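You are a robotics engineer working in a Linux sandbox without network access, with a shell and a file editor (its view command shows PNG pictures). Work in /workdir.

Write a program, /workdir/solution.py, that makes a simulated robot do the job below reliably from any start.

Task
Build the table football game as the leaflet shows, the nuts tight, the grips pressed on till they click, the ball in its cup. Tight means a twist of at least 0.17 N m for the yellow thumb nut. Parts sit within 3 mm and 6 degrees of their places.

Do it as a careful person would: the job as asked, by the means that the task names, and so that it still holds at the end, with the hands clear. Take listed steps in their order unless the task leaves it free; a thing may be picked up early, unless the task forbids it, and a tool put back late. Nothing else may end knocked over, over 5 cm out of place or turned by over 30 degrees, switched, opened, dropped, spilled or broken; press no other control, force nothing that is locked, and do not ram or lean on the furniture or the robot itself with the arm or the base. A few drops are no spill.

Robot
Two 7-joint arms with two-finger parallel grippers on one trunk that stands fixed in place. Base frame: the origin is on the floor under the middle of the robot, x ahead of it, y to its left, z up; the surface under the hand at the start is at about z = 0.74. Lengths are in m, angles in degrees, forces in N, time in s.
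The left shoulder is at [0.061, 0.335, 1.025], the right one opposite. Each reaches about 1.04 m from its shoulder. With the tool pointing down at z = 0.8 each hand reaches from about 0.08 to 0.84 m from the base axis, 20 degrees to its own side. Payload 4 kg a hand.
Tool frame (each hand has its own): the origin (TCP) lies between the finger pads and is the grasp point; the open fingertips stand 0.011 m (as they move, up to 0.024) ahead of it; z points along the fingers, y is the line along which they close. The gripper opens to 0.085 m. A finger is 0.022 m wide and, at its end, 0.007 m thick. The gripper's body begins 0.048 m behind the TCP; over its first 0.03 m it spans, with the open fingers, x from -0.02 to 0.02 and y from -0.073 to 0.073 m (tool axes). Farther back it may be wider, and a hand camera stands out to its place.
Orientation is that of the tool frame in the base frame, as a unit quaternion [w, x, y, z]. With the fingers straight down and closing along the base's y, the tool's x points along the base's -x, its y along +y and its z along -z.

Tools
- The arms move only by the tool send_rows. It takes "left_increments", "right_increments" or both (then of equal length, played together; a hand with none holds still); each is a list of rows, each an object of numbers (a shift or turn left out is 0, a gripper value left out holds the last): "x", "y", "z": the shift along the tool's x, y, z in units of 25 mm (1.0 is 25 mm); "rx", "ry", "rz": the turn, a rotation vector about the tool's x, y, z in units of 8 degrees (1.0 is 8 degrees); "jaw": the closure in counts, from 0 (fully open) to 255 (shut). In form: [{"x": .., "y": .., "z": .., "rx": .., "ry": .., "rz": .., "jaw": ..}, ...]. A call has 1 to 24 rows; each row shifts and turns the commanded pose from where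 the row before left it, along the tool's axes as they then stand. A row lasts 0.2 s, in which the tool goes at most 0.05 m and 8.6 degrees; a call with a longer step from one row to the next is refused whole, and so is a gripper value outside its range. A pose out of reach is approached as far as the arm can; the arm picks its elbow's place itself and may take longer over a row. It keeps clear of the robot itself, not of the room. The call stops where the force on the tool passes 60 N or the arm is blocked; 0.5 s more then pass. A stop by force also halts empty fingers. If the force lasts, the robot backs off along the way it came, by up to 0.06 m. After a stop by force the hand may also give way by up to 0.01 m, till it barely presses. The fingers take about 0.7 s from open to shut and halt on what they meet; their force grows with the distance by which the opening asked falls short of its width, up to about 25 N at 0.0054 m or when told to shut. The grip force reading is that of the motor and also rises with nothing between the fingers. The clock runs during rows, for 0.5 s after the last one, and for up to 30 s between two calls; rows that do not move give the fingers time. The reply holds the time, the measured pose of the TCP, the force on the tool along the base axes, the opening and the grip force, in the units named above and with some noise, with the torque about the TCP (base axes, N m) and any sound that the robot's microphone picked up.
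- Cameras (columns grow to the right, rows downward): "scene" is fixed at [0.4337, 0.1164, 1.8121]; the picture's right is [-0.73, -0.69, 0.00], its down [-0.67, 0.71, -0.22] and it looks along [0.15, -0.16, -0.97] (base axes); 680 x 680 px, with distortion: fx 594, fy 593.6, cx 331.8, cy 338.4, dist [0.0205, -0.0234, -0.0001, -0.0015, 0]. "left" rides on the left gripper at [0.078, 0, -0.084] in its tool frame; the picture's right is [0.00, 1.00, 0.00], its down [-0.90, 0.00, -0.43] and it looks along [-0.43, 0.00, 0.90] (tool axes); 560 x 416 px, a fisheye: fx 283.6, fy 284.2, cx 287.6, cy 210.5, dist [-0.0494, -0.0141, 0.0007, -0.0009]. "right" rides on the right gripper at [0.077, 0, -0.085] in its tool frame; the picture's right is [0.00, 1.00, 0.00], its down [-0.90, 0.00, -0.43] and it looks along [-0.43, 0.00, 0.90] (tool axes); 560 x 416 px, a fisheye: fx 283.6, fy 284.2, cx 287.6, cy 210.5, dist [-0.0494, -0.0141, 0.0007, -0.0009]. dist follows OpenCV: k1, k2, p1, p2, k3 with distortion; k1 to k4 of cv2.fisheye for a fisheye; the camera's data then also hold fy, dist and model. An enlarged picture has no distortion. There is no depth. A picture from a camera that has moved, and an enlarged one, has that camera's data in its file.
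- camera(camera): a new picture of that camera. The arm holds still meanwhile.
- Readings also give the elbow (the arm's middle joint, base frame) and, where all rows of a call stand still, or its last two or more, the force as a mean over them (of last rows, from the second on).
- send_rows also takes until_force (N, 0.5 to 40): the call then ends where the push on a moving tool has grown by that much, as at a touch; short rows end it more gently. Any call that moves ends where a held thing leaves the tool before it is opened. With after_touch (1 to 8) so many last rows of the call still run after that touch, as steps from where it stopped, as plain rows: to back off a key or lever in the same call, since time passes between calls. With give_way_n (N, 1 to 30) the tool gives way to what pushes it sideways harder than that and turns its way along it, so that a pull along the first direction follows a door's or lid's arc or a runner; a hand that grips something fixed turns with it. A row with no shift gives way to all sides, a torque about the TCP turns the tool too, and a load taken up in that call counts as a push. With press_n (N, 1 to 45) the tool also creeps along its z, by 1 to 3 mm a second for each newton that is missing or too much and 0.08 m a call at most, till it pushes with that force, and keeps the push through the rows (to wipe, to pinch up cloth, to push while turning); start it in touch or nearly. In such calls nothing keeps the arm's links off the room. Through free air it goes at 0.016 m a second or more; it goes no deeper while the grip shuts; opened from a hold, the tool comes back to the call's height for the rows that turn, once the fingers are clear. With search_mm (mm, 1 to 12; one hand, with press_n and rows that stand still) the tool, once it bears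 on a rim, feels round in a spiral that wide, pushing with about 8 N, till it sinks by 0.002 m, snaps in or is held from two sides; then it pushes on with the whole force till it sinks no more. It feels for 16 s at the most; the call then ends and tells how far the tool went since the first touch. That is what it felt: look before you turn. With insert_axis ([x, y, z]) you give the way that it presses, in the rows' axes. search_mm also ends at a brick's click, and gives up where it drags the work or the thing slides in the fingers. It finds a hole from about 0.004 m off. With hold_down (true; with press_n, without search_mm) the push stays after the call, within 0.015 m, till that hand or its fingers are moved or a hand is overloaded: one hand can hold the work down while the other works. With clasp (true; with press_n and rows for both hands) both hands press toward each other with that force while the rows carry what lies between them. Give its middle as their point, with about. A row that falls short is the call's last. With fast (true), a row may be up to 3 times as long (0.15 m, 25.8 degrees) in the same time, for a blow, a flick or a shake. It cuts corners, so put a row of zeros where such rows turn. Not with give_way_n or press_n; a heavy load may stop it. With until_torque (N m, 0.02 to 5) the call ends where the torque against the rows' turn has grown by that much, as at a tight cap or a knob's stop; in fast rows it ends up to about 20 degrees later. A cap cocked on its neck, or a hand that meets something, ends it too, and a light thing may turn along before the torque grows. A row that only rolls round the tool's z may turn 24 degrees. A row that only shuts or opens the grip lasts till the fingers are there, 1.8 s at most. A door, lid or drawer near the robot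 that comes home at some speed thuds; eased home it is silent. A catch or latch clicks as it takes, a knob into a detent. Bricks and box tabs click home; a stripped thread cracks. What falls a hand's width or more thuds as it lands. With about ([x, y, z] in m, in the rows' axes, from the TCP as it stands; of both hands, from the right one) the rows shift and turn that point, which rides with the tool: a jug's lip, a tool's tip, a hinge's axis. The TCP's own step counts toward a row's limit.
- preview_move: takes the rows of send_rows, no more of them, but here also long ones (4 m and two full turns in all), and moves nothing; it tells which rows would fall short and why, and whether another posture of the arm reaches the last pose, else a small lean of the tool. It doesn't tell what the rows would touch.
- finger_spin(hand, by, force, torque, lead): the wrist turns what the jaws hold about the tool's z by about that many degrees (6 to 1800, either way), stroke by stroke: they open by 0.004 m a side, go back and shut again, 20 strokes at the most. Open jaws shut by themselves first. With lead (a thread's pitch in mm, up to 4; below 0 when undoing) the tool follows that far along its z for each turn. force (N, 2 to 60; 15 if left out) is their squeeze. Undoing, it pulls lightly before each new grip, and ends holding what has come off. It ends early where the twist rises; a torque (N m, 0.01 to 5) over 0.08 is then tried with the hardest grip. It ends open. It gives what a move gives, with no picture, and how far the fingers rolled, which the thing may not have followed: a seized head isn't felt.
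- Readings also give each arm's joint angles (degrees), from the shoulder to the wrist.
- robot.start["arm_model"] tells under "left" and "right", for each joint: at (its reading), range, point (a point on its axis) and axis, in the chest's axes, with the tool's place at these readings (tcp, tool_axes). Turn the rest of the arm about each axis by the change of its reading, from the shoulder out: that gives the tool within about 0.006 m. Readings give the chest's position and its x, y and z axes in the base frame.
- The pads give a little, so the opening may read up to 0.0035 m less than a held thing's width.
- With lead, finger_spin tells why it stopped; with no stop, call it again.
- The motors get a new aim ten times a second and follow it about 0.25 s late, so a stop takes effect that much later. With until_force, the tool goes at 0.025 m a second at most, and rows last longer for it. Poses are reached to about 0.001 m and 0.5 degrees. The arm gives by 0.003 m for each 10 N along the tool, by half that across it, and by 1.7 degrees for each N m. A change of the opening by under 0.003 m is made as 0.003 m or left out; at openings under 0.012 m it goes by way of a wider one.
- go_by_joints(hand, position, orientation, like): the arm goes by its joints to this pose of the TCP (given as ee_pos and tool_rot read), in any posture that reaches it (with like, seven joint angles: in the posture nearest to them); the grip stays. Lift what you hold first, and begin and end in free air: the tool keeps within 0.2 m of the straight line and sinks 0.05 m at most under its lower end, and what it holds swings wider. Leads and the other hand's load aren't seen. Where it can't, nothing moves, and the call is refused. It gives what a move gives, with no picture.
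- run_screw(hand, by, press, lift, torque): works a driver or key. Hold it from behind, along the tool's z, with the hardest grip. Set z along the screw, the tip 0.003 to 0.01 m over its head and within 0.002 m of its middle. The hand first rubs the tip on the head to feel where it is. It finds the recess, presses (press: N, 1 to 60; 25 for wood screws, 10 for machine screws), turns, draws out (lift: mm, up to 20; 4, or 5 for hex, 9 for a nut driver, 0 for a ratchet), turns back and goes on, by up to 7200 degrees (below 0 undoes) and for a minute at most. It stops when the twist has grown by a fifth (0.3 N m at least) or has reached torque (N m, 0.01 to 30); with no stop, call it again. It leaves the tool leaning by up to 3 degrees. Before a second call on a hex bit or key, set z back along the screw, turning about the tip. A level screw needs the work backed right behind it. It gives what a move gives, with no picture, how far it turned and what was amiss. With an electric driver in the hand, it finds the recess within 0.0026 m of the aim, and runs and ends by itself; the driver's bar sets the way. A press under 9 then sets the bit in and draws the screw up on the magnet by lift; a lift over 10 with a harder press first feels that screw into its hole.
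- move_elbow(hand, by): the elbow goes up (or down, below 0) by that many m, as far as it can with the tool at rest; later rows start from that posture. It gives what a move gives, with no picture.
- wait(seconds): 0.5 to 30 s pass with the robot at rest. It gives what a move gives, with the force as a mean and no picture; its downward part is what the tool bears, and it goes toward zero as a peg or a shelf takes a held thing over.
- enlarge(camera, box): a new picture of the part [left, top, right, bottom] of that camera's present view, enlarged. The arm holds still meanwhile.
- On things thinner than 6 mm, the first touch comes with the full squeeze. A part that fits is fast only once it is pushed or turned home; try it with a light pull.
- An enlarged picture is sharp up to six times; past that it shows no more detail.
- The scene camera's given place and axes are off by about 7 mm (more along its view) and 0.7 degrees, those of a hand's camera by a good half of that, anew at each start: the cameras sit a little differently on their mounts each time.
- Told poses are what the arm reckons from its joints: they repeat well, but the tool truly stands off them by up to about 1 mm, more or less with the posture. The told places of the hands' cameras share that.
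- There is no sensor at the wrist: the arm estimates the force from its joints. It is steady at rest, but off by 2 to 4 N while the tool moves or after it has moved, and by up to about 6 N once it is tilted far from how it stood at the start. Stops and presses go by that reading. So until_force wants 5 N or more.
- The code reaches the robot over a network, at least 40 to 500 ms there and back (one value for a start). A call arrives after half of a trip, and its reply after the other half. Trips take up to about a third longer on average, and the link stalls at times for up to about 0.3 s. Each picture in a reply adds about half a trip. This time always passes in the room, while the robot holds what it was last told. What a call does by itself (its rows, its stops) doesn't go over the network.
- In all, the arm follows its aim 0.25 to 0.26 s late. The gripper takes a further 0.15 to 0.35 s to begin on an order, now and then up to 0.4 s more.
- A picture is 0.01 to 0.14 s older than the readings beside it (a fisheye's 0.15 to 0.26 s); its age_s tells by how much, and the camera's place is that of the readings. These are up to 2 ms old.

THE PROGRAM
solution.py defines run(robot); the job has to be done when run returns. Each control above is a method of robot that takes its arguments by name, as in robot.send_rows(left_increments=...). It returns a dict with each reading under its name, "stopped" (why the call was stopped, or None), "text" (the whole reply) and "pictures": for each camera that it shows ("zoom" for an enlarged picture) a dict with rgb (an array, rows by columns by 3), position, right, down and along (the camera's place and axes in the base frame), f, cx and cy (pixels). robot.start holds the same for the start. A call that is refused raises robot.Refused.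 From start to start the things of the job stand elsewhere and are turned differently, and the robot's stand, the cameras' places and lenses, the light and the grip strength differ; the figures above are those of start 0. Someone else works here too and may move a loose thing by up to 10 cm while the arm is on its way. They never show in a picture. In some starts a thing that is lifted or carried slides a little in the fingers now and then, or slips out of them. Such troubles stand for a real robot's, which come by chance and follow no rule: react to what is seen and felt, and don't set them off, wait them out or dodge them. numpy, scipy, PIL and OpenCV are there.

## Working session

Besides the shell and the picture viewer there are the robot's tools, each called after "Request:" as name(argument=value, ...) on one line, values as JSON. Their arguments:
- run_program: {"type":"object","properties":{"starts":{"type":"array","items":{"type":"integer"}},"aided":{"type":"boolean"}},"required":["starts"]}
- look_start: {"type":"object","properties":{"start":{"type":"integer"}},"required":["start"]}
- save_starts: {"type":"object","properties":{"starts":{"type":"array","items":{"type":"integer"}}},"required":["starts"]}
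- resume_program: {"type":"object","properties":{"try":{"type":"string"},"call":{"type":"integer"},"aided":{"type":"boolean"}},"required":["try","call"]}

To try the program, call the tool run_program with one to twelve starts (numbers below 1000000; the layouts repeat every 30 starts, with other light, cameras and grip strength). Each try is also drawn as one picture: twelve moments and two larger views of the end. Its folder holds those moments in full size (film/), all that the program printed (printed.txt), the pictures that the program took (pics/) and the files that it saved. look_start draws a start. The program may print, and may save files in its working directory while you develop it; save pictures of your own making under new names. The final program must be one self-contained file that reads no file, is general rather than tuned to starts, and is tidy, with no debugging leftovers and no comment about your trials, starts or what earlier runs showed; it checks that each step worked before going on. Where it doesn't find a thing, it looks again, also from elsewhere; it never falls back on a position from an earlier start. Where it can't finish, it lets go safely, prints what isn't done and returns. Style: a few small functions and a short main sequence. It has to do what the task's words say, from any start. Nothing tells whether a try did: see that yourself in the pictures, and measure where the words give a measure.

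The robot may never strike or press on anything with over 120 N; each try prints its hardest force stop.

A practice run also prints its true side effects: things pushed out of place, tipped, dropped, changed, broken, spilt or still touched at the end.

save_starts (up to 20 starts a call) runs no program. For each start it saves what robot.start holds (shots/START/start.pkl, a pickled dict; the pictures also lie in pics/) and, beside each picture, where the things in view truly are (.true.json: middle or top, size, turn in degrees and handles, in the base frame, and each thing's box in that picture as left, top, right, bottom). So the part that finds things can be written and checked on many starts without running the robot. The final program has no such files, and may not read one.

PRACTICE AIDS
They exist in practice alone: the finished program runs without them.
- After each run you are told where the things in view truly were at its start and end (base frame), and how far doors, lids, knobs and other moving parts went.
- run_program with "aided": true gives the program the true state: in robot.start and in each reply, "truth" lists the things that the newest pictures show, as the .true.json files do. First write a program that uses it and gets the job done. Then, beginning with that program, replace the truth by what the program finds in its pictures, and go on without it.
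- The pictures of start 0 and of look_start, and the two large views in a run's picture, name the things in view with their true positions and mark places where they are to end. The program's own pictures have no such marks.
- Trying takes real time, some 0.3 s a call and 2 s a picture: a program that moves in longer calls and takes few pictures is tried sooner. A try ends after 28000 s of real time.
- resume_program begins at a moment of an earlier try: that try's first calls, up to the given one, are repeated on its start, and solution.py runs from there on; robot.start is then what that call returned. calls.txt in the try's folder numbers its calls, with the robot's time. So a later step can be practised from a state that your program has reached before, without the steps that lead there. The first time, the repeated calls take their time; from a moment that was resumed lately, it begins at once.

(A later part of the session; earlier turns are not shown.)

```bash
cd /workdir/dev; cat a_base.py b_vision.py
```

```text
from functools import lru_cache

import cv2
import numpy as np
from scipy.spatial.transform import Rotation

TABLE = 0.74
UP = np.array([0.0, 0.0, 1.0])


class Trouble(Exception):
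    """A step has not worked."""


# ---------------------------------------------------------------- poses (4 x 4 matrices)

def shift(x=0.0, y=0.0, z=0.0):
    pose = np.eye(4)
    pose[:3, 3] = x, y, z
    return pose


def turn(x=0.0, y=0.0, z=0.0):
    """The pose of a rotation vector given in degrees."""
    pose = np.eye(4)
    pose[:3, :3] = cv2.Rodrigues(np.radians(np.array([x, y, z], float)))[0]
    return pose


def inv(pose):
    return np.linalg.inv(pose)


def apply(pose, points):
    return np.asarray(points, float) @ pose[:3, :3].T + pose[:3, 3]


def rotvec(pose):
    return Rotation.from_matrix(pose[:3, :3]).as_rotvec(degrees=True)


def wrap(angle, period=360.0):
    return (angle + period / 2) % period - period / 2


def slant(pose):
    """The rotation vector that takes the pose's z axis off the vertical."""
    axis = pose[:3, 2] * np.sign(pose[2, 2])
    across = np.cross(UP, axis)
    return across * np.degrees(np.arccos(min(1.0, axis[2]))) / max(np.linalg.norm(across), 1e-9)


def heading(pose):
    """Where the pose's x axis points once it is set upright."""
    upright = turn(*-slant(pose)) @ pose
    return np.degrees(np.arctan2(upright[1, 0], upright[0, 0]))


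def steepness(tool):
    """How far the fingers are from pointing straight down."""
    return np.degrees(np.arccos(np.clip(-tool[2, 2], -1, 1)))


def downward(point, yaw=0.0, lean=0.0):
    """A tool pose with the fingers down, the camera toward yaw, the wrist leaning that way."""
    return shift(*point) @ turn(z=yaw) @ turn(y=lean) @ turn(x=180)


def gap(a, b):
    return np.linalg.norm(a[:3, 3] - b[:3, 3]), np.linalg.norm(rotvec(inv(a) @ b))


# ---------------------------------------------------------------- arms

class Arm:
    def __init__(self, robot, side):
        self.robot, self.side = robot, side
        self.sign = 1 if side == "left" else -1
        model, start = robot.start["arm_model"][side], robot.start
        chest = shift(*start["chest position"])
        chest[:3, :3] = np.transpose(start["chest axes"])
        self.points = apply(chest, model["point"])
        self.axes = np.array(model["axis"]) @ chest[:3, :3].T
        self.zero, self.limits = np.array(model["at"]), np.array(model["range"])
        self.shoulder = self.points[1]
        self.load, self.held, self.source, self.sounds = None, None, None, ""
        self.take(start)
        self.home = self.aim = self.pose
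        self.lens = start["pictures"][side]
        self.camera = inv(self.pose) @ camera_pose(self.lens)
        self.balance, self.mount = np.ones(3), np.eye(4)

    def take(self, reply):
        self.reply = reply
        self.sounds += "".join(line for line in reply.get("text", "").splitlines() if line.startswith("heard"))
        w, x, y, z = reply[self.side + "_tool_rot"]
        self.pose = shift(*reply[self.side + "_ee_pos"])
        self.pose[:3, :3] = Rotation.from_quat([x, y, z, w]).as_matrix()
        self.joints = np.array(reply[self.side + "_joint angles"])
        self.force = np.array(reply[self.side + "_force"])
        self.opening = reply[self.side + "_opening"]
        return reply

    def forward(self, joints):
        """The tool's pose at these joint angles, and its Jacobian."""
        chain, points, axes = np.eye(4), [], []
        for point, axis, angle in zip(self.points, self.axes, joints - self.zero):
            points.append(apply(chain, point))
            axes.append(chain[:3, :3] @ axis)
            link = turn(*axis * angle)
            link[:3, 3] = point - link[:3, :3] @ point
            chain = chain @ link
        pose = chain @ self.home
        return pose, np.vstack([np.cross(axes, pose[:3, 3] - points).T, np.transpose(axes)])

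    def posture(self, pose, bend=22.0, margin=8.0):
        """Joint angles with the elbow up and a little out that reach the pose, or None."""
        wrist = apply(pose, [0, 0, -0.31]) - self.shoulder
        if not 0.3 < np.linalg.norm(wrist) < 0.735:
            return None
        bearing = np.degrees(np.arctan2(wrist[1], wrist[0]))
        roll = self.sign * wrap(bearing - heading(pose))
        joints = np.array([-self.sign * bearing - 10, 45, -20, 65, 15, 75, roll])
        free = [0, 1, 3, 4, 5, 6]
        for _ in range(30):
            now, jacobian = self.forward(joints)
            error = np.r_[pose[:3, 3] - now[:3, 3], np.radians(rotvec(pose @ inv(now)))]
            if np.abs(error).max() < 2e-4:
                joints = wrap(joints)
                inside = (joints > self.limits[:, 0] + margin) & (joints < self.limits[:, 1] - margin)
                return joints if inside.all() and joints[3] > bend else None
            step = np.degrees(np.linalg.lstsq(jacobian[:, free], error, rcond=1e-3)[0])
            joints[free] += step * min(1, 20 / np.abs(step).max())
        return None

    def rows(self, target, step, swing=8.0):
        """Rows along a straight line, turning the way round that the wrist allows."""
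        start = self.aim
        spin = wrap(heading(target) - heading(start))
        if abs(spin) > 45 and (joints := self.posture(target, 0, 0)) is not None:
            wanted = -self.sign * (joints - self.joints)[[0, 6]].sum()
            spin = wanted + wrap(spin - wanted)
        first, final = (slant(turn(z=-heading(pose)) @ pose) for pose in (start, target))
        way, lean = target[:3, 3] - start[:3, 3], final - first
        count = int(max(1, np.ceil(np.linalg.norm(way) / step), np.ceil((abs(spin) + np.linalg.norm(lean)) / swing)))
        rows, last = [], start
        for part in np.arange(1, count + 1) / count:
            pose = turn(z=heading(start) + spin * part) @ turn(*first + lean * part) @ turn(x=180)
            pose[:3, 3] = start[:3, 3] + way * part
            change, last = inv(last) @ pose, pose
            values = np.r_[change[:3, 3] / 0.025, rotvec(change) / 8]
            rows.append(dict(zip(("x", "y", "z", "rx", "ry", "rz"), values.tolist())))
        return rows

    def send(self, rows, **options):
        reply = self.take(self.robot.send_rows(**{self.side + "_increments": rows}, **options))
        if self.load and (self.opening < 0.002 or "left the tool" in (reply["stopped"] or "")):
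            part, self.load, self.aim = self.load, None, self.pose
            part.last = self.pose @ self.held
            raise Trouble(f"the {part.name} slipped out of the fingers")
        return reply

    def move(self, *targets, step=0.045, **options):
        """Go through the poses in straight lines; tells whether the last was reached."""
        rows = []
        for target in targets:
            rows += self.rows(target, min(step, 0.025) if self.load else step)
            self.aim = target
        rows += [] if options else [{}] * 3
        for first in range(0, len(rows), 24):
            if self.send(rows[first:first + 24], **options)["stopped"]:
                break
        if not self.reply["stopped"] and not self.arrived():
            self.send([{}] * 8)
        if self.reply["stopped"] or not self.arrived():
            self.aim = self.pose
            return False
        return True

    def arrived(self):
        distance, angle = gap(self.pose, self.aim)
        return distance < 0.005 and angle < 2.5

    def swing(self, target):
        """Go by the joints, into the usual posture; tells whether the robot did."""
        x, y, z, w = Rotation.from_matrix(target[:3, :3]).as_quat()
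        try:
            self.take(self.robot.go_by_joints(hand=self.side, position=target[:3, 3].tolist(),
                                              orientation=[w, x, y, z], like=self.posture(target, 0, 0).tolist()))
        except self.robot.Refused:
            return False
        self.aim = self.pose if self.reply["stopped"] else target
        return not self.reply["stopped"]

    def trim(self, target):
        """Take out what is left between the tool and a pose that it has nearly reached."""
        for _ in range(2):
            distance, angle = gap(self.pose, target)
            if distance > 0.0003 or angle > 0.1:
                self.move(target @ inv(self.pose) @ self.aim)

    def push(self, way):
        """Shift the aim, however far the tool follows it."""
        target = shift(*way) @ self.aim
        self.send(self.rows(target, 0.002) + [{}])
        self.aim = self.pose if self.reply["stopped"] else target

    def jaws(self, opening):
        """Open or shut to so many mm."""
        self.send([{"jaw": int(np.clip(round((85.3 - opening) / 0.334), 0, 255))}])

    def check(self, done, what):
        if not done:
            raise Trouble(f"{what} ({(self.reply['stopped'] or 'the hand fell short').split(';')[0]})")


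# ---------------------------------------------------------------- pictures and model fitting

COLOURS = ["table", "red", "blue", "green", "yellow", "dark", "white", "wood", "brown", "hidden"]


def tint(rgb, colour):
    """How much each pixel is of this colour: about 1 if it is, about 0 on the table."""
    r, g, b = np.moveaxis(rgb, -1, 0)
    total = r + g + b + 0.12
    if colour == "red":
        return np.clip(3.0 * (r - g - np.maximum(g - b, 0)) / total, 0, 1)
    if colour == "blue":
        return np.clip(4.5 * (b - np.maximum(r, g)) / total, 0, 1)
    if colour == "green":
        return np.clip(5.0 * (g - np.maximum(r, b)) / total, 0, 1)
    if colour == "yellow":
        return np.clip(4.0 * (np.minimum(r, g) - b) / total, 0, 1)
    if colour == "wood":
        return np.clip(7.0 * (np.minimum(r, 1.2 * g) - b) / total, 0, 1)
    if colour == "brown":
        return np.clip(8.0 * (r - b) / total, 0, 1) * np.clip(3.0 * (0.95 - g), 0, 1)
    if colour == "table":
        return np.clip(2.0 - 60.0 * (rgb.max(-1) - rgb.min(-1)) / total, 0, 1) * (total > 1.3)
    if colour == "white":
        return np.clip(1.5 - 4.0 * (rgb.max(-1) - rgb.min(-1)) / total, 0, 1) * np.clip(total - 0.5, 0, 1)
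    return np.clip(0.9 - 1.1 * rgb.max(-1) + np.clip(5.0 * (b - r) / total, -0.3, 0.4), 0, 1)


class View:
    """An enlarged picture, in units of the table's colour, with its camera's pose."""

    def __init__(self, picture, balance, mount, blind=()):
        self.rgb = (picture["rgb"] / balance).astype(np.float32)
        self.focal, self.centre = picture["f"], np.array([picture["cx"], picture["cy"]])
        self.pose = camera_pose(picture) @ mount
        self.blind = list(blind)
        self.rgb /= np.percentile(self.rgb.mean(2)[self.draw([]) == 0], 80)

    def project(self, points):
        local = apply(inv(self.pose), points)
        return local[..., :2] / np.maximum(local[..., 2:], 0.01) * self.focal + self.centre

    def ground(self, pixels, height):
        """Where these pixels' rays meet a level plane."""
        flat = (np.asarray(pixels, float) - self.centre) / self.focal
        rays = np.concatenate([flat, np.ones_like(flat[..., :1])], -1) @ self.pose[:3, :3].T
        return self.pose[:3, 3] + rays * (height - self.pose[2, 3]) / np.minimum(rays[..., 2:], -0.01)

    def draw(self, solids):
        """A picture of colour numbers, higher solids over lower ones."""
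        labels = np.zeros(self.rgb.shape[:2], np.uint8)
        for colour, corners in sorted(list(solids) + self.blind, key=lambda solid: solid[1][:, 2].max()):
            hull = cv2.convexHull(np.clip(self.project(corners) * 8, -1e5, 1e5).astype(np.int32))
            cv2.fillConvexPoly(labels, hull, COLOURS.index(colour), shift=3)
        return labels

    def outline(self, solids, around=()):
        """Points on the visible colour borders of the solids, their normals in the picture and colours."""
        labels = self.draw(list(solids) + list(around))
        points, normals, colours = [], [], []
        for colour, corners in solids:
            pixels = self.project(corners)
            ring = cv2.convexHull(pixels.astype(np.float32), returnPoints=False)[:, 0]
            sides = pixels[np.roll(ring, -1)] - pixels[ring]
            lengths = np.linalg.norm(sides, axis=1) + 1e-9
            ends = np.cumsum(lengths)
            along = np.arange(min(2, ends[-1] / 2), ends[-1], max(4, ends[-1] / 600))
            side = np.searchsorted(ends, along)
            part = (1 - (ends[side] - along) / lengths[side])[:, None]
            points.append(corners[ring[side]] * (1 - part) + corners[np.roll(ring, -1)[side]] * part)
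            normals.append(sides[side, ::-1] * [1, -1] / lengths[side, None])
            colours.append(np.full(len(side), COLOURS.index(colour)))
        points, normals, colours = map(np.concatenate, (points, normals, colours))
        pixels = self.project(points)
        inner, outer, further = (sample(labels, pixels + normals * reach, cv2.INTER_NEAREST)
                                 for reach in (-1.0, 2.0, 4.0))
        hidden = COLOURS.index("hidden")
        keep = (inner == colours) & (outer != colours) & (colours != hidden) & (further != hidden)
        keep &= ((pixels > 4) & (pixels < np.array(labels.shape[::-1]) - 5)).all(1)
        return points[keep], normals[keep], colours[keep]

    def edges(self, points, normals, colours, reach):
        """How far along its normal the picture has each border, and whether it has one."""
        steps = np.arange(-reach - 3, reach + 4)
        strips = sample(self.rgb, self.project(points)[:, None] + normals[:, None] * steps[:, None])
        match = np.zeros(strips.shape[:2])
        for number in np.unique(colours):
            match[colours == number] = tint(strips[colours == number], COLOURS[number])
        drop = np.maximum(match[:, :-4], match[:, 1:-3]) - np.minimum(match[:, 3:-1], match[:, 4:])
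        places = steps[2:-2]
        best = np.argmax(drop * (1 - 0.3 * np.abs(places) / (reach + 1)), 1)
        slope = np.linalg.norm(strips[:, 3:-1] - strips[:, 1:-3], axis=2)
        weight = slope ** 3 * (np.abs(places - places[best, None]) <= 2) * (drop > 0.5 * drop.max(1)[:, None]) + 1e-12
        return weight @ places / weight.sum(1), drop[np.arange(len(best)), best] > 0.25

    def agreement(self, solids, around=()):
        """The share of the solids' outline that lies on an edge of the picture."""
        points, normals, colours = self.outline(solids, around)
        if len(points) == 0:
            return 0.0
        reach = 0.0006 * self.focal / np.median(apply(inv(self.pose), points)[:, 2])
        miss, found = self.edges(points, normals, colours, int(2 * reach) + 2)
        return np.mean(found / (1 + (miss / reach) ** 4))


def table_colour(view):
    """The commonest hue among the brighter pixels that look at the table."""
    places = np.mgrid[0.46:0.86:0.005, -0.6:0.75:0.005, TABLE:1:1].reshape(3, -1).T
    pixels = view.project(places)
    colours = sample(view.rgb, pixels[((pixels > 0) & (pixels < len(view.rgb) - 1)).all(1)]) + 1e-3
    colours = colours[(colours[:, 1] > np.percentile(colours[:, 1], 40)) & (colours.max(1) < 0.99 * view.rgb.max())]
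    hues = colours / colours[:, 1:2]
    hue = np.median(hues, 0)
    for reach in (0.15, 0.08, 0.04):
        hue = hues[np.linalg.norm(hues - hue, axis=1) < reach].mean(0)
    return hue


def camera_pose(picture):
    pose = shift(*picture["position"])
    pose[:3, :3] = Rotation.from_matrix(np.c_[picture["right"], picture["down"], picture["along"]]).as_matrix()
    return pose


def sample(image, pixels, mode=cv2.INTER_LINEAR):
    grid = pixels.reshape(len(pixels), -1, 2).astype(np.float32)
    values = cv2.remap(image, grid, None, mode, borderMode=cv2.BORDER_REPLICATE)
    return values.reshape(pixels.shape[:-1] + image.shape[2:])


def placed(solids, pose):
    return [(colour, apply(pose, corners)) for colour, corners in solids]


def corners_of(solids):
    return np.vstack([corners for _, corners in solids])


def masked(solids):
    return [("hidden", corners) for _, corners in solids]


def nudge(change):
    return shift(*change[:3]) @ turn(*np.degrees(change[3:6]))


def fit(views, solids, guess, freedom, around=(), search=0.006, mount_freedom=None):
    """The pose near the guess at which the solids' outline lies on the pictures' edges.

    freedom says how far the pose may stray along and about its own axes (mm, degrees). Gives the
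    pose, the share of the outline that was found, and the shift of the camera if that is let free.
    """
    units = np.repeat([1e-3, np.pi / 180], 3)
    stiffness = 1 / (np.r_[freedom, mount_freedom or [1e-6] * 6] * np.tile(units, 2)) ** 2
    change, told, share = np.zeros(12), [view.pose for view in views], 0.0
    for stage in (1, 0.7, 0.4, 0.2, 0.1, 0.1):
        pose = guess @ nudge(change)
        slopes, misses, reaches, total = [], [], [], 0
        for view, camera in zip(views, told):
            view.pose = camera @ nudge(change[6:])
            points, normals, colours = view.outline(placed(solids, pose), around)
            total += len(points)
            if len(points) == 0:
                continue
            seen = apply(inv(view.pose), points)
            reach = int(np.clip(stage * search * view.focal / np.median(seen[:, 2]), 3, 60))
            miss, found = view.edges(points, normals, colours, reach)
            pull = np.c_[normals, -(normals * seen[:, :2]).sum(1) / seen[:, 2]] * view.focal / seen[:, 2:]
            own = pull @ (inv(pose) @ view.pose)[:3, :3].T
            slope = np.c_[own, np.cross(apply(inv(pose), points), own), -pull, -np.cross(seen, pull)]
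            slopes.append(slope[found]), misses.append(miss[found]), reaches.append(np.full(found.sum(), reach))
        if sum(map(len, misses)) < 8:
            return guess, 0.0, np.eye(4)
        slope, miss, reach = map(np.concatenate, (slopes, misses, reaches))
        step = np.zeros(12)
        for softness in (1.0, 0.6, 0.4, 0.3, 0.3):
            weight = 0.4 / (1 + ((miss - slope @ step) / (softness * reach)) ** 2) ** 2
            step = np.linalg.solve(slope.T * weight @ slope + np.diag(stiffness),
                                   slope.T * weight @ miss - stiffness * change)
        change += step
        share = np.sum(np.abs(miss - slope @ step) < 0.6 * reach) / total
    return guess @ nudge(change), share, nudge(change[6:])
```

```bash
cd /workdir/dev; cat c_models.py d_find.py
```

```text
# ---------------------------------------------------------------- the parts (convex solids, in mm)

def mm(x=0.0, y=0.0, z=0.0, yaw=0.0):
    return shift(x / 1000, y / 1000, z / 1000) @ turn(z=yaw)


def box(colour, x, y, z):
    return colour, np.array([[a, b, c] for a in x for b in y for c in z]) / 1000


def lathe(colour, profile, at=(0, 0, 0), axis=2, sides=20):
    """A round solid from pairs of (place along the axis, radius)."""
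    angles = (np.arange(sides) + 0.5) * 2 * np.pi / sides
    rings = [np.c_[radius * np.cos(angles), radius * np.sin(angles), np.full(sides, place)]
             for place, radius in profile]
    return colour, (np.roll(np.vstack(rings), axis - 2, axis=1) + at) / 1000


def cabinet_shape():
    """x points to the blue goal, the cup hangs on the -y side."""
    solids = [box("wood", (-181, 181), (-92, 92), (0, 11.9)), box("green", (-140, 140), (-80, 80), (12,)),
              lathe("white", [(12.01, 25.9)], sides=32), lathe("green", [(12.02, 23.6)], sides=32),
              box("white", (-1.1, 1.1), (-80, 80), (12.03,)), lathe("dark", [(42, 13.5), (54, 13.5)], (0, -108, 0))]
    for side, colour in ((-1, "red"), (1, "blue")):
        solids += [box("white", (side * 109, side * 140), (-37.3, 37.3), (12.01,)),
                   box(colour, (side * 111.4, side * 138.4), (-35, 35), (12.02,)),
                   box("wood", (-152, 152), (side * 80, side * 92), (12, 64))]
        for half in (-1, 1):
            solids += [box("wood", (side * 140, side * 152), (half * 31.5, half * 92), (12, 64)),
                       lathe("hidden", [(64, 3), (88, 3)], (side * 130, half * 86, 0), sides=8),
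                       lathe("hidden", [(64, 3), (76, 3)], (side * 146, half * 52, 0), sides=8)]
    return solids


def goal_shape(colour):
    """The mouth is at -x."""
    solids = [box(colour, (-21, 21), (-30.5, 30.5), (40, 52)), box(colour, (18, 21), (-30.5, 30.5), (0, 52)),
              box("hidden", (-20, 18), (-27, 27), (2, 40))]
    for side in (-1, 1):
        solids += [box(colour, x, (side * 27.5, side * y), (0, 52))
                   for x, y in (((-21, 21), 30.5), ((-21, -18), 37), ((-5, -2), 37))]
    return solids


def rod_shape(colour, men):
    """The coloured tip is at +x."""
    solids = [lathe("dark", [(side * 58, 6), (side * 62, 6)], axis=0, sides=12) for side in (-1, 1)]
    solids += [lathe("hidden", [(-112, 3), (117, 3)], axis=0, sides=12), lathe(colour, [(117, 3.1), (132.5, 3.1)], axis=0, sides=12)]
    for x in men:
        solids += [lathe(colour, [(5, 3.5), (9, 4.9), (13, 4.9), (16, 2.5)], (x, 0, 0), sides=10),
                   box(colour, (x - 7.25, x + 7.25), (-5, 5), (-12, 5)), box("white", (x - 6, x + 6), (-4, 4), (-23, -12)),
                   box(colour, (x - 4, x + 4), (-3.5, 3.5), (-35, -23)), box(colour, (x - 5.5, x + 5.5), (-4, 4), (-43, -35))]
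    return solids


def rack_shape():
    return [box("brown", (-88, 88), (-87, 87), (0, 8)), box("brown", (-88, -78), (-87, 87), (8, 58)),
            box("brown", (78, 88), (-87, 87), (8, 58)), lathe("dark", [(42, 13.3), (54, 13.3)], (-102, 0, 0))]


def rail_shape():
    return [box("dark", (-152, 152), (-7, 7), (0, 12))]


def nut_shape():
    return [lathe("yellow", [(0, 7.5), (4, 7.5)]), lathe("yellow", [(4, 12), (14, 12)])]


def grip_shape(colour):
    """The bore is at -x, the closed and chamfered end at +x."""
    return [lathe(colour, [(-25, 10), (21, 10), (25, 8)], axis=0, sides=8)]


def bar_shape(colour):
    solids = [lathe(colour, [(-6.3, 5), (-4.3, 7), (4.3, 7), (6.3, 5)], (13.5 * bead, 0, 27), 0, 12) for bead in range(-2, 3)]
    for side in (-1, 1):
        solids += [lathe("hidden", [(0, 6.8), (34, 6.8)], (side * 52, 0, 0)), lathe("dark", [(34, 7), (35, 7)], (side * 52, 0, 0))]
    return solids


def ball_shape():
    return [lathe("white", [(9.5 * np.sin(a), 9.5 * np.cos(a)) for a in np.radians(np.arange(-80, 81, 16))])]


def fingertip(opening):
    """How far the fingertips stand ahead of the TCP (mm)."""
    return 24.3 - 57.15 * (1 - np.sqrt(1 - (opening / 114.3 - 0.0976) ** 2))


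def hand_shape(opening):
    """The gripper in the tool frame; its first two solids are the fingers."""
    tip, face = fingertip(opening), opening / 2
    finger = [(8.5, face, tip), (8.5, face + 7, tip), (11, face, tip - 2.5), (11, face + 8, tip - 2.5),
              (11, face + 13, tip - 14), (11, face + 13, tip - 38), (11, face, tip - 38)]
    link = [(14, face + 13, tip - 28), (14, face + 32, tip - 46), (14, face + 2, tip - 46), (14, face + 2, tip - 36)]
    knuckle = [(20, face + 32, tip - 46), (20, face + 2, tip - 42), (20, 8, -55), (20, 66 + face / 6, -55)]
    solids = [("hidden", np.array([[half * x, side * y, z] for half in (-1, 1) for x, y, z in corners]) / 1000)
              for corners in (finger, link, knuckle) for side in (-1, 1)]
    return solids + [box("hidden", (-20, 20), (-45, 45), (-78, -48))]


@lru_cache(maxsize=None)
def hand_points(opening):
    """Points spread over the gripper, its camera and the wrist, for finding how near they come to things."""
    parts = np.linspace(0, 1, 7)[:, None, None, None]
    solids = hand_shape(opening) + [box("hidden", (40, 100), (-25, 25), (-110, -70)), lathe("hidden", [(-300, 48), (-78, 48)], sides=8)]
    points = [(parts * corners[:, None] + (1 - parts) * corners).reshape(-1, 3) for _, corners in solids]
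    return np.unique(np.round(np.vstack(points), 4), axis=0)


class Grasp:
    """The tool's pose in a part's frame: the fingertips reach depth past the point, the pads are width apart."""

    def __init__(self, point, width, depth, way=0, roll=0, lean=0, flip=0):
        self.width = width
        self.tool = mm(*point, way) @ turn(x=roll) @ turn(y=lean) @ turn(x=180) @ mm(z=depth - fingertip(width), yaw=flip)

    def spare(self, lie):
        """Keep the fingertips off what the part lies on, if a slightly higher grasp does that."""
        tool = lie @ self.tool
        lift = 0.0017 - apply(tool, corners_of(hand_shape(self.width)[:2]))[:, 2].min()
        if steepness(tool) < STEEPEST and 0 < lift < 0.005:
            self.tool = inv(lie) @ shift(z=lift) @ tool


def pinches(points, width, depth, way=0, rolls=(0,), leans=range(-180, 180, 15)):
    return [Grasp(point, width, depth, way, roll, lean, flip) for point in points for roll in rolls for lean in leans for flip in (0, 180)]


class Part:
    """A thing on the table.

    lies: how it can rest on a flat top, the usual way first (turns about x and y); hangs: further
    ways it may be found; twists: turns that leave it looking alike; seats: where it may end, in the
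    cabinet's frame; entry: how far it sinks into its seat (mm).
    """

    def __init__(self, name, shape, lies=((0, 0),), hangs=(), twists=(np.eye(4),), grasps=(), seats=(), entry=0, side="right"):
        self.name, self.kind, self.shape, self.side = name, name.split()[-1], shape, side
        self.lies, self.hangs = ([self.resting(turn(*lie)) for lie in some] for some in (lies, hangs))
        self.twists, self.grasps, self.seats, self.entry = twists, grasps, seats, entry / 1000
        for grasp in grasps:
            for lie in self.lies:
                grasp.spare(lie)
        self.pose, self.last, self.seat, self.berth = None, None, None, None

    def resting(self, rotation):
        """The pose in which the part stands on the origin, turned so."""
        corners = apply(rotation, corners_of(self.shape))
        return shift(*-(corners.min(0) + corners.max(0))[:2] / 2, -corners[:, 2].min()) @ rotation

    def solids(self):
        return [] if self.pose is None else placed(self.shape, self.pose)

    def lose(self):
        if self.pose is not None:
            self.last, self.pose = self.pose, None


ROD, STEEPEST = 58.5, 62
ENDS = {"red": -1, "blue": 1}
RODS = [("red", "defence", -97.5, -26), ("blue", "attack", -32.5, -66), ("red", "attack", 32.5, 66), ("blue", "defence", 97.5, 26)]


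def spins(step, axis="z"):
    return [turn(**{axis: angle}) for angle in range(0, 360, step)]


def goal_part(colour):
    grasps = pinches([(12, 0, 42)], 61, 12, leans=(0,)) + pinches([(-11.5, 0, 42)], 74, 12)
    grasps += pinches([(0, -24, 42), (0, 24, 42)], 42, 12, 90)
    return Part(f"{colour} goal", goal_shape(colour), [(0, 0), (0, 90), (0, -90), (90, 0), (-90, 0), (180, 0)],
                grasps=grasps, seats=[mm(157.5 * ENDS[colour], 0, 12, 90 - 90 * ENDS[colour])], entry=52)


def rod_part(colour, role, x, y):
    men, holds = ((-48, 0, 48), (24, -24)) if role == "attack" else ((-30, 30), (0,))
    part = Part(f"{colour} {role} rod", rod_shape(colour, men), [(87, 0), (-87, 0)], [(roll, 0) for roll in (0, -30, 30, -60, 60)],
                grasps=pinches([(hold, 0, 0) for hold in holds], 6, 7, rolls=range(-90, 91, 30), leans=(-15, 0, 15)),
                seats=[mm(x, 0, ROD, 90 * ENDS[colour])], entry=11, side="left")
    part.berth = mm(0, y, 55.5, 90 - 90 * ENDS[colour])
    return part


def rail_part():
    return Part("top rail", rail_shape(), twists=spins(180), grasps=pinches([(-60, 0, 6), (60, 0, 6)], 14, 4),
                seats=[mm(0, y, 64) for y in (-86, 86)], entry=24, side="left")


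def nut_part():
    return Part("thumb nut", nut_shape(), [(0, 0), (0, 90), (180, 0)], twists=spins(30), grasps=pinches([(0, 0, 9)], 24, 4.5),
                seats=[mm(x, y, 76) for x in (-130, 130) for y in (-86, 86)], entry=12)


def grip_part(colour):
    return Part(f"{colour} grip", grip_shape(colour), [(0, 0), (0, 90), (0, -90)], twists=spins(45, "x"), grasps=pinches([(4, 0, 0)], 18.5, 6),
                seats=[mm(x, 138 * ENDS[colour], ROD, 90 * ENDS[colour]) for team, _, x, _ in RODS if team == colour])


def score_bar_part(colour):
    grasps = pinches([(0, 0, 27)], 14, 7, rolls=range(-45, 46, 15), leans=range(-45, 46, 15))
    grasps += pinches([(-52, 0, 12), (52, 0, 12)], 14, 4, 90, leans=(-60, 60))
    return Part(f"{colour} score bar", bar_shape(colour), [(0, 0), (90, 0)], twists=spins(180), grasps=grasps,
                seats=[mm(146 * ENDS[colour], 0, 64, 90)], entry=12)


def ball_part():
    part = Part("small ball", ball_shape(), twists=spins(10), grasps=[Grasp((0, 0, 0), 19, 1)], seats=[mm(0, -108, 55.5)], entry=12, side="left")
    part.berth = mm(-102, 0, 55.5)
    return part


def kit():
    """The game's parts in the order in which the leaflet mounts them."""
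    return ([goal_part(colour) for colour in ENDS] + [rod_part(*row) for row in RODS] + [rail_part(), rail_part()] + [nut_part() for _ in range(4)]
            + [grip_part(colour) for colour in ENDS for _ in range(2)] + [score_bar_part(colour) for colour in ENDS] + [ball_part()])


# ---------------------------------------------------------------- finding things

CELL = 0.002


def footprint(solids, low, size):
    """The height of the solids over each cell of a grid."""
    heights = np.zeros(size, np.float32)
    for _, corners in sorted(solids, key=lambda solid: solid[1][:, 2].max()):
        cells = np.round((corners[:, :2] - low)[:, ::-1] / CELL * 8).astype(np.int32)
        cv2.fillConvexPoly(heights, cv2.convexHull(cells), corners[:, 2].max(), shift=3)
    return heights


def radius(solids):
    return np.linalg.norm(corners_of(solids)[:, :2], axis=1).max()


def stamp(solids, yaw):
    """The cells that the solids cover when turned, round their origin."""
    half = int(radius(solids) / CELL) + 5
    return (footprint(placed(solids, shift(z=1) @ turn(z=yaw)), -half * CELL, (2 * half + 1,) * 2) > 0).astype(np.uint8)


def grown(grid, by):
    return cv2.dilate(grid, cv2.getStructuringElement(cv2.MORPH_ELLIPSE, (2 * round(by / CELL) + 1,) * 2))


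class Plan:
    """What several views show of a rectangle of the table, as seen from straight above."""

    def __init__(self, views, low, high, known=()):
        self.views, self.low, self.known = views, np.array(low, float), known
        self.grid = np.stack(np.meshgrid(*(np.arange(a, b, CELL) for a, b in zip(low, high)), indexing="ij"), -1)
        self.size = self.grid.shape[:2]
        self.layers = {}

    def layer(self, colour, height):
        """How much each cell is of this colour at this height, where nothing known hides it; steep views count most."""
        if (colour, height) not in self.layers:
            points = np.dstack([self.grid, np.full(self.size, height)])
            higher = [("hidden", np.maximum(corners, [-9, -9, height])) for _, corners in self.known if corners[:, 2].max() > height]
            total, weights = 0.0, 1e-9
            for view in self.views:
                mask = cv2.erode((view.draw(higher) == 0).astype(np.float32), None, iterations=3)
                pixels, rays = view.project(points), view.pose[:3, 3] - points
                seen = sample(mask, pixels) * ((pixels > 0) & (pixels < len(mask) - 1)).all(-1)
                weight = seen * (rays[..., 2] / np.linalg.norm(rays, axis=2)) ** 10
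                total, weights = total + weight * tint(sample(view.rgb, pixels), colour), weights + weight
            self.layers[colour, height] = (total / weights).astype(np.float32)
        return self.layers[colour, height]

    def matches(self, part, lie, height, allowed, count):
        """The likeliest poses of a part that lies so on a top of this height, by how its colours fit from above."""
        shape = placed(part.shape, lie)
        colours = {colour for colour, _ in shape} - {"hidden", "wood", "white"} or {"white"}
        yaws = np.arange(0, 360, np.clip(0.3 / radius(shape), 2, 15))
        scores = np.zeros((len(yaws),) + self.size, np.float32)
        for colour in colours:
            solids = [solid for solid in shape if solid[0] == colour]
            level = np.median([0.8 * corners[:, 2].max() + 0.2 * corners[:, 2].min() for _, corners in solids])
            layer = self.layer(colour, round(height + level, 3))
            for score, yaw in zip(scores, yaws):
                inside = stamp(solids, yaw)
                ring = grown(inside, 0.006) - inside
                score += cv2.filter2D(layer, -1, inside / inside.sum() - ring / ring.sum()) / len(colours)
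        best, poses = scores.max(0) * allowed, []
        while len(poses) < count and best.max() > 0.15:
            cell = np.unravel_index(best.argmax(), self.size)
            poses.append(shift(*self.grid[cell], height) @ turn(z=yaws[scores[:, cell[0], cell[1]].argmax()]) @ lie)
            hull = [("hidden", corners_of(placed(part.shape, poses[-1])))]
            best[grown(footprint(hull, self.low, self.size), 0.008) > 0] = 0
        return poses


def likeness(views, solids, around):
    """How well the views agree with the solids: their colour inside the outline, another just outside."""
    inside, outside = [[0.0]], [[0.0]]
    for view in views:
        labels = view.draw(list(solids) + list(around))
        own = np.where(view.draw(solids) == labels, labels, 0) * (view.draw(around) != labels)
        rim = cv2.dilate(own, None, iterations=4) * (view.draw(solids) == 0) * (labels != COLOURS.index("hidden"))
        for number in set(np.unique(own)) - {0, COLOURS.index("hidden")}:
            inside.append(tint(view.rgb[own == number], COLOURS[number]))
            outside.append(tint(view.rgb[(rim == number) & (labels != number)], COLOURS[number]))
    return np.concatenate(inside).mean() - np.concatenate(outside).mean()


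FLAT, ROUND, LOOSE = [6, 6, 0.01, 0.01, 0.01, 8], [6, 6, 0.01, 0.01, 0.01, 0.01], [6, 6, 8, 12, 12, 8]


def settle(part, views, guesses, around, freedom=FLAT, search=0.008, turns=None):
    """Fit the part at each guess, also turned where it might be mistaken; gives qualities and poses, the best first."""
    results, turns = [(0.0, None)], turns or {"goal": 4, "rack": 4, "grip": 2, "nut": 2}.get(part.kind, 1)
    for guess in guesses:
        corners = corners_of(placed(part.shape, guess))
        middle = shift(*(corners.min(0) + corners.max(0)) / 2)
        own = inv(middle) @ guess
        for spin in spins(360 // turns):
            pose, share, _ = fit(views, placed(part.shape, own), middle @ spin, freedom, around, search)
            results.append((share * likeness(views, placed(part.shape, pose @ own), around), pose @ own))
    return sorted(results, key=lambda result: -result[0])
```

```bash
cd /workdir/dev; cat e_shop.py
```

```text
# ---------------------------------------------------------------- the work table

WIDE = [90, 0, 470, 380]
LOW, HIGH = np.array([0.28, -0.76]), np.array([1.06, 0.88])
SIZE = tuple(np.ceil((HIGH - LOW) / CELL).astype(int))
CLEAR = TABLE + 0.115


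class Shop:
    """The arms, the parts and what is known of where they are."""

    def __init__(self, robot):
        self.robot = robot
        self.arms = {side: Arm(robot, side) for side in ("left", "right")}
        self.parts = kit()
        self.cabinet, self.rack = Part("cabinet", cabinet_shape()), Part("rack", rack_shape())
        self.top, self.backdrop = None, np.zeros(SIZE, np.float32)
        self.retries = 0
        self.stock()

    def stock(self):
        """The rack's shape takes in what is still in it."""
        self.rack.shape = rack_shape() + [solid for part in self.parts if part.berth is not None for solid in placed(part.shape, part.berth)]

    def loose(self):
        return [part for part in self.parts if part.seat is None and part.berth is None]

    def solids(self, *but):
        return [solid for part in [self.cabinet, self.rack] + self.loose() if part not in but for solid in part.solids()]

    def heights(self, *but):
        return np.maximum(footprint(self.solids(*but), LOW, SIZE), self.backdrop)

    def use(self, side):
        """The arm on that side, with the other one out of its way."""
        for arm in self.arms.values():
            if arm.side != side:
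                park(arm)
        return self.arms[side]

    def variation(self):
        """Between -1 and 1, and different after each mishap, so that a new look is taken from elsewhere."""
        return wrap(0.76 * self.retries, 2.0)


def cells(points):
    return tuple(np.clip(np.round((np.asarray(points)[..., :2] - LOW) / CELL).astype(int), 0, np.array(SIZE) - 1).T)


def overhead(arm, pose):
    """The pose raised till hand and load clear everything, and drawn in till the arm reaches it."""
    lowest = apply(pose, hand_points(0))[:, 2].min()
    lowest = min(lowest, corners_of(placed(arm.load.shape, pose @ arm.held))[:, 2].min()) if arm.load else lowest - 0.05
    raised = shift(z=max(0, CLEAR - lowest)) @ pose
    options = (shift(*part * (arm.shoulder - pose[:3, 3])[:2]) @ raised for part in np.arange(0, 0.3, 0.01))
    return next((option for option in options if arm.posture(option, 16, 0) is not None), raised)


def travel(arm, target):
    """Go to a pose over the top of everything."""
    over = [overhead(arm, pose) for pose in (arm.aim, target)]
    if arm.load is None and abs(arm.joints[2] + 20) > 25 and arm.posture(over[1], 0, 0) is not None:
        arm.move(over[0])
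        over = [] if arm.swing(over[1]) else over[1:]
    arm.move(*over, target)
    distance, angle = gap(arm.pose, target)
    show(arm, "SHORT", distance > 0.005 or angle > 2.5)
    arm.check(distance < 0.015 and angle < 6, f"the {arm.side} hand doesn't get there")


def park(arm):
    rest = downward([0.38, 0.55 * arm.sign, 1.02])
    if gap(arm.pose, rest)[0] > 0.02:
        travel(arm, rest)


def sidestep(arm, count=1):
    """Move the camera a little, which also takes it out of a glare."""
    aside = turn(z=70 * (1 - count))[:3, :3] @ (arm.aim[:3, 1] * [1, 1, 0])
    arm.move(shift(*0.07 * aside * np.sign(aside @ (arm.shoulder - arm.aim[:3, 3])) + 0.015 * UP) @ arm.aim)


def framing(arm, solids, margin):
    """The square of the hand camera's fisheye picture that holds these solids."""
    points = apply(inv(arm.pose @ arm.camera @ arm.mount), corners_of(solids))
    across = np.linalg.norm(points[:, :2], axis=1, keepdims=True) + 1e-9
    angle = np.arctan2(across, points[:, 2:])
    pixels = points[:, :2] / across * angle * (1 + arm.lens["dist"][0] * angle ** 2) * arm.lens["f"]
    pixels = np.clip(pixels + [arm.lens["cx"], arm.lens["cy"]], WIDE[:2], WIDE[2:])
    size = int(np.clip(np.ptp(pixels, axis=0).max() + 2 * margin, 130, 380))
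    left, top = np.clip((pixels.min(0) + pixels.max(0) - size) // 2, WIDE[:2], np.subtract(WIDE[2:], size)).astype(int).tolist()
    return [left, top, left + size, top + size]


def look(arm, at=None, margin=25):
    """A view from the hand's camera: a wide one, or one enlarged on some solids."""
    picture = arm.robot.enlarge(camera=arm.side, box=framing(arm, at, margin) if at else WIDE)["pictures"]["zoom"]
    arm.pose = camera_pose(picture) @ inv(arm.camera)
    return View(picture, arm.balance, arm.mount, placed(hand_shape(1000 * arm.opening), arm.pose))


# ---------------------------------------------------------------- surveying and searching

NEEDED = {"goal": 0.25, "grip": 0.25, "ball": 0.25}


def locate(shop, part, plan, anyhow=False):
    """Find the part standing on the table where nothing else is known to be or, with anyhow, lying in any way on anything."""
    around, table = shop.solids(part), (plan.grid[..., 0] < 0.96) * (1 if shop.top is None else shop.top[cells(plan.grid)].T)
    tops = {TABLE: table * (grown(footprint(around, plan.low, plan.size), 0.004) == 0)}
    if anyhow and part.seats:
        near = grown(footprint(shop.cabinet.solids() + shop.rack.solids(), plan.low, plan.size), 0.02) > 0
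        tops.update({TABLE + height: near for height in ((0.012, 0.046, 0.062) if part.kind == "ball" else (0.012, 0.062, 0.076))})
    guesses = [guess for lie in (part.lies + part.hangs if anyhow else part.lies[:1]) for height, allowed in tops.items()
               if allowed.any() for guess in plan.matches(part, lie, height, allowed, 2 if anyhow else 3)]
    results = settle(part, plan.views, guesses, around)
    if anyhow and part.seats:
        tilted = settle(part, plan.views, [pose for _, pose in results[:5] if pose is not None], around, LOOSE, turns=1)
        log("flat", *results[:3], "tilted", *tilted[:2])
        results = results if results[0][0] > 0.85 * tilted[0][0] else tilted
    quality, pose = results[0]
    log("locate", part.name, quality, pose)
    part.pose = pose if quality > NEEDED.get(part.kind, 0.15) else None
    return part.pose is not None


def scan(shop, side):
    """Views of this arm's half of the table."""
    arm, views = shop.use(side), []
    arm.jaws(85)
    for x, y, lean in ((0.5, 0.47 + 0.05 * arm.sign, 0), (0.7, 0.42, -20), (0.7, 0.15, -20), (0.5, 0.12, 0)):
        travel(arm, overhead(arm, downward([x, y * arm.sign + 0.06 * shop.variation(), 1.0], 15 * shop.variation(), lean)))
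        views.append(look(arm))
    return views


def calibrate(shop, arm, views, spot):
    """Find how the camera sits on its mount, from views of the cabinet with the hand turned."""
    views = list(views)
    for aside, yaw in ((0, 120), (0, 30), (0, -60), (0.12, -120)):
        travel(arm, overhead(arm, downward(np.add(spot, [0, aside * arm.sign, 0]), yaw * arm.sign)))
        views.append(look(arm))
    for search in (0.012, 0.004):
        pose, share, change = fit(views, shop.cabinet.shape, shop.cabinet.pose, [10, 10, 0.1, 0.05, 0.05, 3],
                                  shop.solids(shop.cabinet), search, [5, 5, 5, 0.5, 0.5, 0.5])
        if share < 0.4:
            shop.cabinet.lose()
            raise Trouble("the cabinet isn't clearly seen")
        shop.cabinet.pose, arm.mount = pose, arm.mount @ change
    log("calibrate", arm.side, share, pose, arm.mount)


def map_table(shop, plan):
    """Find the table's top and the things on it, and heights to keep over for what stands at its back."""
    bare = cv2.morphologyEx((plan.layer("table", TABLE) > 0.6).astype(np.uint8), cv2.MORPH_OPEN, np.ones((7, 7)))
    outline = max(cv2.findContours(bare, cv2.RETR_EXTERNAL, cv2.CHAIN_APPROX_SIMPLE)[0], key=cv2.contourArea)
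    shop.top = cv2.fillConvexPoly(np.zeros_like(bare), np.round(cv2.boxPoints(cv2.minAreaRect(outline))).astype(np.int32), 1)
    for part in [shop.rack] + sorted(shop.loose(), key=lambda part: ["bar", "goal", "rail", "grip", "nut"].index(part.kind)):
        locate(shop, part, plan)
    strange = (1 - bare) * shop.top * (plan.grid[..., 0] > 0.82) * (grown(shop.heights(), 0.02) == 0)
    strange = cv2.morphologyEx(strange, cv2.MORPH_OPEN, np.ones((15, 15)))
    shop.backdrop = strange * (TABLE + 0.02 + 1.5 * CELL * cv2.distanceTransform(strange, cv2.DIST_L2, 3))


def survey(shop):
    """Tune both hands' cameras to the light and to their mounts, and map the table."""
    views = []
    for side in ("right", "left"):
        arm = shop.arms[side]
        arm.balance = np.ones(3)
        own = scan(shop, side)
        arm.balance = table_colour(own[1])
        for view in own:
            view.rgb /= arm.balance / arm.balance.mean()
        if shop.cabinet.pose is None and not locate(shop, shop.cabinet, Plan(own, (0.4, -0.3), (0.96, 0.4))):
            raise Trouble("the cabinet isn't found")
        calibrate(shop, arm, own, [0.6, 0.03, 0.95])
        views += own
    map_table(shop, Plan(views, LOW, HIGH))


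def study(shop, part):
    """Look from three sides at where the part was last, and find how it lies."""
    point, reach = np.clip(part.last[:2, 3], [0.42, -0.6], [0.88, 0.7]), 0.11 + radius(part.shape)
    arm, views = shop.use("left" if point[1] > 0.05 else "right"), []
    bearing = np.degrees(np.arctan2(*(point - arm.shoulder[:2])[::-1])) + 25 * shop.variation()
    arm.jaws(85)
    for yaw, lean in ((-100, 0), (0, -20), (100, 0)):
        travel(arm, overhead(arm, downward([*point, TABLE + 0.2 + 0.3 * (reach - 0.11)], bearing + yaw, lean) @ shift(x=0.04 + 0.004 * lean)))
        views.append(look(arm, placed([("hidden", np.array([[x, y, 0] for x in (-reach, reach) for y in (-reach, reach)]))], shift(*point, TABLE + 0.03)), 0))
    return locate(shop, part, Plan(views, point - reach, point + reach, shop.solids()), anyhow=True)


def recover(shop, part):
    """Find a part that is lost: near where it was, or else anywhere on the table."""
    if part.last is not None and study(shop, part):
        return
    plan = Plan(scan(shop, "left") + scan(shop, "right"), LOW, HIGH, shop.solids())
    if locate(shop, part, plan, anyhow=True):
        part.lose()
        if study(shop, part):
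            return
    raise Trouble(f"the {part.name} isn't found")


# ---------------------------------------------------------------- choosing grasps and places

class Room:
    """Rates poses of an arm by reach and by the room left round the fingers."""

    def __init__(self, arm, heights, care=1.0, back=0.09):
        heights = np.maximum(heights, TABLE)
        self.layers = [(grown(heights, by), care * cost) for by, cost in ((0, np.inf), (0.002, 6), (0.006, 2), (0.012, 0.5))]
        self.arm, self.back = arm, back

    def cost(self, tool, opening, steepest=STEEPEST):
        if steepness(tool) > steepest:
            return np.inf
        points = apply(tool, hand_points(opening))
        under = cells(points)
        tight = next((cost for layer, cost in self.layers if (layer[under] > points[:, 2]).any()), 0)
        joints = self.arm.posture(tool) if tight < np.inf else None
        if joints is None or any(self.arm.posture(off, 10, 4) is None for off in (tool @ shift(z=-self.back), shift(z=0.06) @ tool)):
            return np.inf
        return tight + steepness(tool) / 30 + (joints[6] / 150) ** 4


def wide(grasp):
    """The opening with which a grasp is begun."""
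    return 85 if grasp.width > 40 else grasp.width + 14


class Stop:
    """Poses in which a part may be taken or left, each with an effort; holds the best of them for each grasp."""

    def __init__(self, part, poses, rate):
        poses = [(effort, pose @ twist) for effort, pose in poses for twist in part.twists] or [(np.inf, np.eye(4))]
        table = np.array([[effort + rate(pose @ grasp.tool, grasp) for grasp in part.grasps] for effort, pose in poses])
        self.costs, self.poses = table.min(0), [poses[index][1] for index in table.argmin(0)]

    def to(self, other):
        return (self.costs + other.costs).min()


def spots(shop, part, arm):
    """Places on the bare table within reach and out of the cabinet's way, the roomiest and nearest first."""
    free = shop.top * (shop.heights(part) == 0) * (1 - reserved(shop))
    room = np.minimum(cv2.distanceTransform(free.astype(np.uint8), cv2.DIST_L2, 3) * CELL, 0.04)
    grid = np.moveaxis(np.indices(SIZE), 0, -1) * CELL + LOW
    near = (np.linalg.norm(grid - arm.shoulder[:2], axis=2) < 0.66) * (grid[..., 1] * arm.sign > -0.05) * (np.abs(grid[..., 1]) < 0.58)
    distance, found = np.linalg.norm(grid - part.pose[:2, 3], axis=2), []
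    for turned in np.arange(-180, 180, 45):
        yaw = np.degrees(np.arctan2(part.pose[1, 0], part.pose[0, 0])) + turned
        around = cv2.erode(room, stamp(placed(part.shape, part.lies[0]), yaw))
        score = np.where(near & (around > 0.012), around - 0.04 * distance - 2e-5 * abs(turned), -np.inf)
        cell = np.unravel_index(score.argmax(), SIZE)
        if np.isfinite(score[cell]):
            found.append((score[cell], shift(*grid[cell], TABLE) @ turn(z=yaw)))
    return [spot for _, spot in sorted(found, key=lambda spot: -spot[0])]


def table_stops(shop, part, arm, lies):
    room, places = Room(arm, shop.heights(part)), spots(shop, part, arm)
    return [Stop(part, [(0.1 * rank, spot @ lie)], lambda tool, grasp: room.cost(tool, wide(grasp)))
            for lie in lies for rank, spot in enumerate(places)]


def route(shop, part, ends):
    """The first leg of the easiest way to one of the stops that ends(arm) gives, with rests on the table if need be.

    Gives the arm, the grasp, the part's poses at both ends of the leg, and whether that is all of the way.
    """
    for arm in sorted(shop.arms.values(), key=lambda arm: arm.side != part.side):
        room, goals = Room(arm, shop.heights(part)), ends(arm)
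        start = Stop(part, [(0, part.pose)], lambda tool, grasp: room.cost(tool, wide(grasp)))
        for lies in ((), part.lies[:1], part.lies) if start.costs.min() < np.inf else ():
            stops = goals + (table_stops(shop, part, arm, lies) if lies else [])
            onward = [0 if stop in goals else np.inf for stop in stops]
            for _ in range(2):
                onward = [min([own] + [5 + stop.to(other) + rest for other, rest in zip(stops, onward)]) for stop, own in zip(stops, onward)]
            cost, stop = min(((start.to(stop) + rest, stop) for stop, rest in zip(stops, onward)), key=lambda way: way[0], default=(np.inf, None))
            if cost < np.inf:
                best = (start.costs + stop.costs).argmin()
                log("route", part.name, arm.side, cost, part.grasps[best].width, start.poses[best] @ part.grasps[best].tool, stop.poses[best] @ part.grasps[best].tool, stop in goals)
                return arm, part.grasps[best], start.poses[best], stop.poses[best], stop in goals
    part.lose()
    raise Trouble(f"no way is found to move the {part.name}")


# ---------------------------------------------------------------- picking and putting

def upright_round(part):
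    return part.kind == "ball" or part.kind == "nut" and abs(part.pose[2, 2]) > 0.95


def inspect(shop, arm, part):
    """Look closely at where the part lies, again from elsewhere while it is in doubt."""
    views = []
    for needed in (0.4, 0.25, 0.8 * NEEDED.get(part.kind, 0.15)):
        if views:
            sidestep(arm, len(views))
        views.append(look(arm, part.solids()))
        results = settle(part, views, [part.pose], shop.solids(part), ROUND if upright_round(part) else FLAT, 0.005, 1 if upright_round(part) else None)
        quality, pose = results[0]
        log("inspect", part.name, quality, results[1][0], pose, gap(part.pose, pose) if pose is not None else None)
        if quality > needed:
            part.pose = pose
            return
    if shop.rack.pose is not None and gap(shop.rack.pose, part.pose)[0] < 0.12:
        shop.rack.lose()
    part.lose()
    raise Trouble(f"the {part.name} isn't where it was")


def sight_load(arm, around=(), leans=(0,)):
    """How well the load is seen in the fingers, and how far it has slid there, as a pose in the tool frame."""
    shape = placed(arm.load.shape, arm.held)
    view = look(arm, placed(shape, arm.pose), 35)
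    slides = [inv(arm.pose) @ fit([view], shape, arm.pose @ turn(y=lean), [4, 0.3, 0.5, 0.1, 3, 0.1], around, 0.005)[0] for lean in leans]
    results = [(view.agreement(placed(shape, arm.pose @ slide), around) - 0.1, slide) for slide in slides]
    log("hold", arm.load.name, view.agreement(placed(shape, arm.pose), around), results[0][0] + 0.1, slides[0][:3, 3] * 1000, rotvec(slides[0]), true_hold(arm))
    return max(results + [(view.agreement(placed(shape, arm.pose), around), np.eye(4))], key=lambda result: result[0])


def inspect_hold(arm):
    """Allow for where the load sits between the fingers; a load that has slid far is no use."""
    if arm.load.kind == "ball":
        return
    quality, slide = sight_load(arm)
    if quality < 0.3:
        sidestep(arm)
        quality, slide = sight_load(arm)
    distance, angle = gap(arm.held, slide @ arm.held)
    if quality < 0.25 or distance > 0.007 or angle > 4:
        raise Trouble(f"the {arm.load.name} has slid in the fingers")
    arm.held = slide @ arm.held


def grab(arm, part, grasp):
    """Go down over the part and shut the fingers on it."""
    tool = part.pose @ grasp.tool @ shift(z=-0.004 * (part.kind == "ball"))
    arm.check(arm.move(tool @ shift(z=-0.09), tool @ shift(z=-0.06)), f"no way to the {part.name}")
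    part.lose()
    arm.check(arm.move(tool, until_force=8), f"no way down to the {part.name}")
    arm.trim(tool)
    if part.kind == "ball":
        arm.jaws(23)
        arm.move(arm.aim @ shift(z=0.008), step=0.001, until_force=5)
        show(arm, "rim")
    arm.jaws(0)
    log("grasp", part.name, arm.opening, grasp.width)
    if not -4.5 < 1000 * arm.opening - grasp.width < 2:
        raise Trouble(f"the fingers missed the {part.name}")
    held, centred = inv(arm.pose) @ part.last, inv(grasp.tool)
    arm.load, arm.held, arm.source = part, shift(held[0, 3] - centred[0, 3], 0, held[2, 3] - centred[2, 3]) @ centred, part.last


def pick(shop, arm, part, grasp, planned):
    """Lift the part; tells False, with nothing touched, if from close by it turns out to lie otherwise."""
    shop.use(arm.side).jaws(wide(grasp))
    travel(arm, planned @ grasp.tool @ shift(z=-0.09))
    part.pose = planned
    inspect(shop, arm, part)
    if gap(planned, part.pose)[1] > 20:
        return False
    grab(arm, part, grasp)
    arm.check(arm.move(shift(z=0.06) @ arm.aim), f"the {part.name} isn't lifted")
    inspect_hold(arm)
    return True


def release(arm, opening):
    part, arm.load = arm.load, None
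    part.last = arm.pose @ arm.held
    arm.jaws(opening)
    arm.move(arm.aim @ shift(z=-0.06))


def set_down(arm, pose):
    travel(arm, shift(z=0.06) @ pose @ inv(arm.held))
    arm.move(shift(z=-0.006) @ pose @ inv(arm.held), until_force=6)
    show(arm, "set down")
    release(arm, min(85, 1000 * arm.opening + (5 if arm.load.kind == "ball" else 14)))


def fetch(shop, part, ends):
    """Take the part in a grasp that suits one of the ends; gives the arm and the pose that it is bound for."""
    for _ in range(6):
        arm, grasp, start, end, last = route(shop, part, ends)
        if pick(shop, arm, part, grasp, start):
            if last:
                return arm, end
            set_down(arm, end)
            part.pose = end
    part.lose()
    raise Trouble(f"the {part.name} can't be taken")
```

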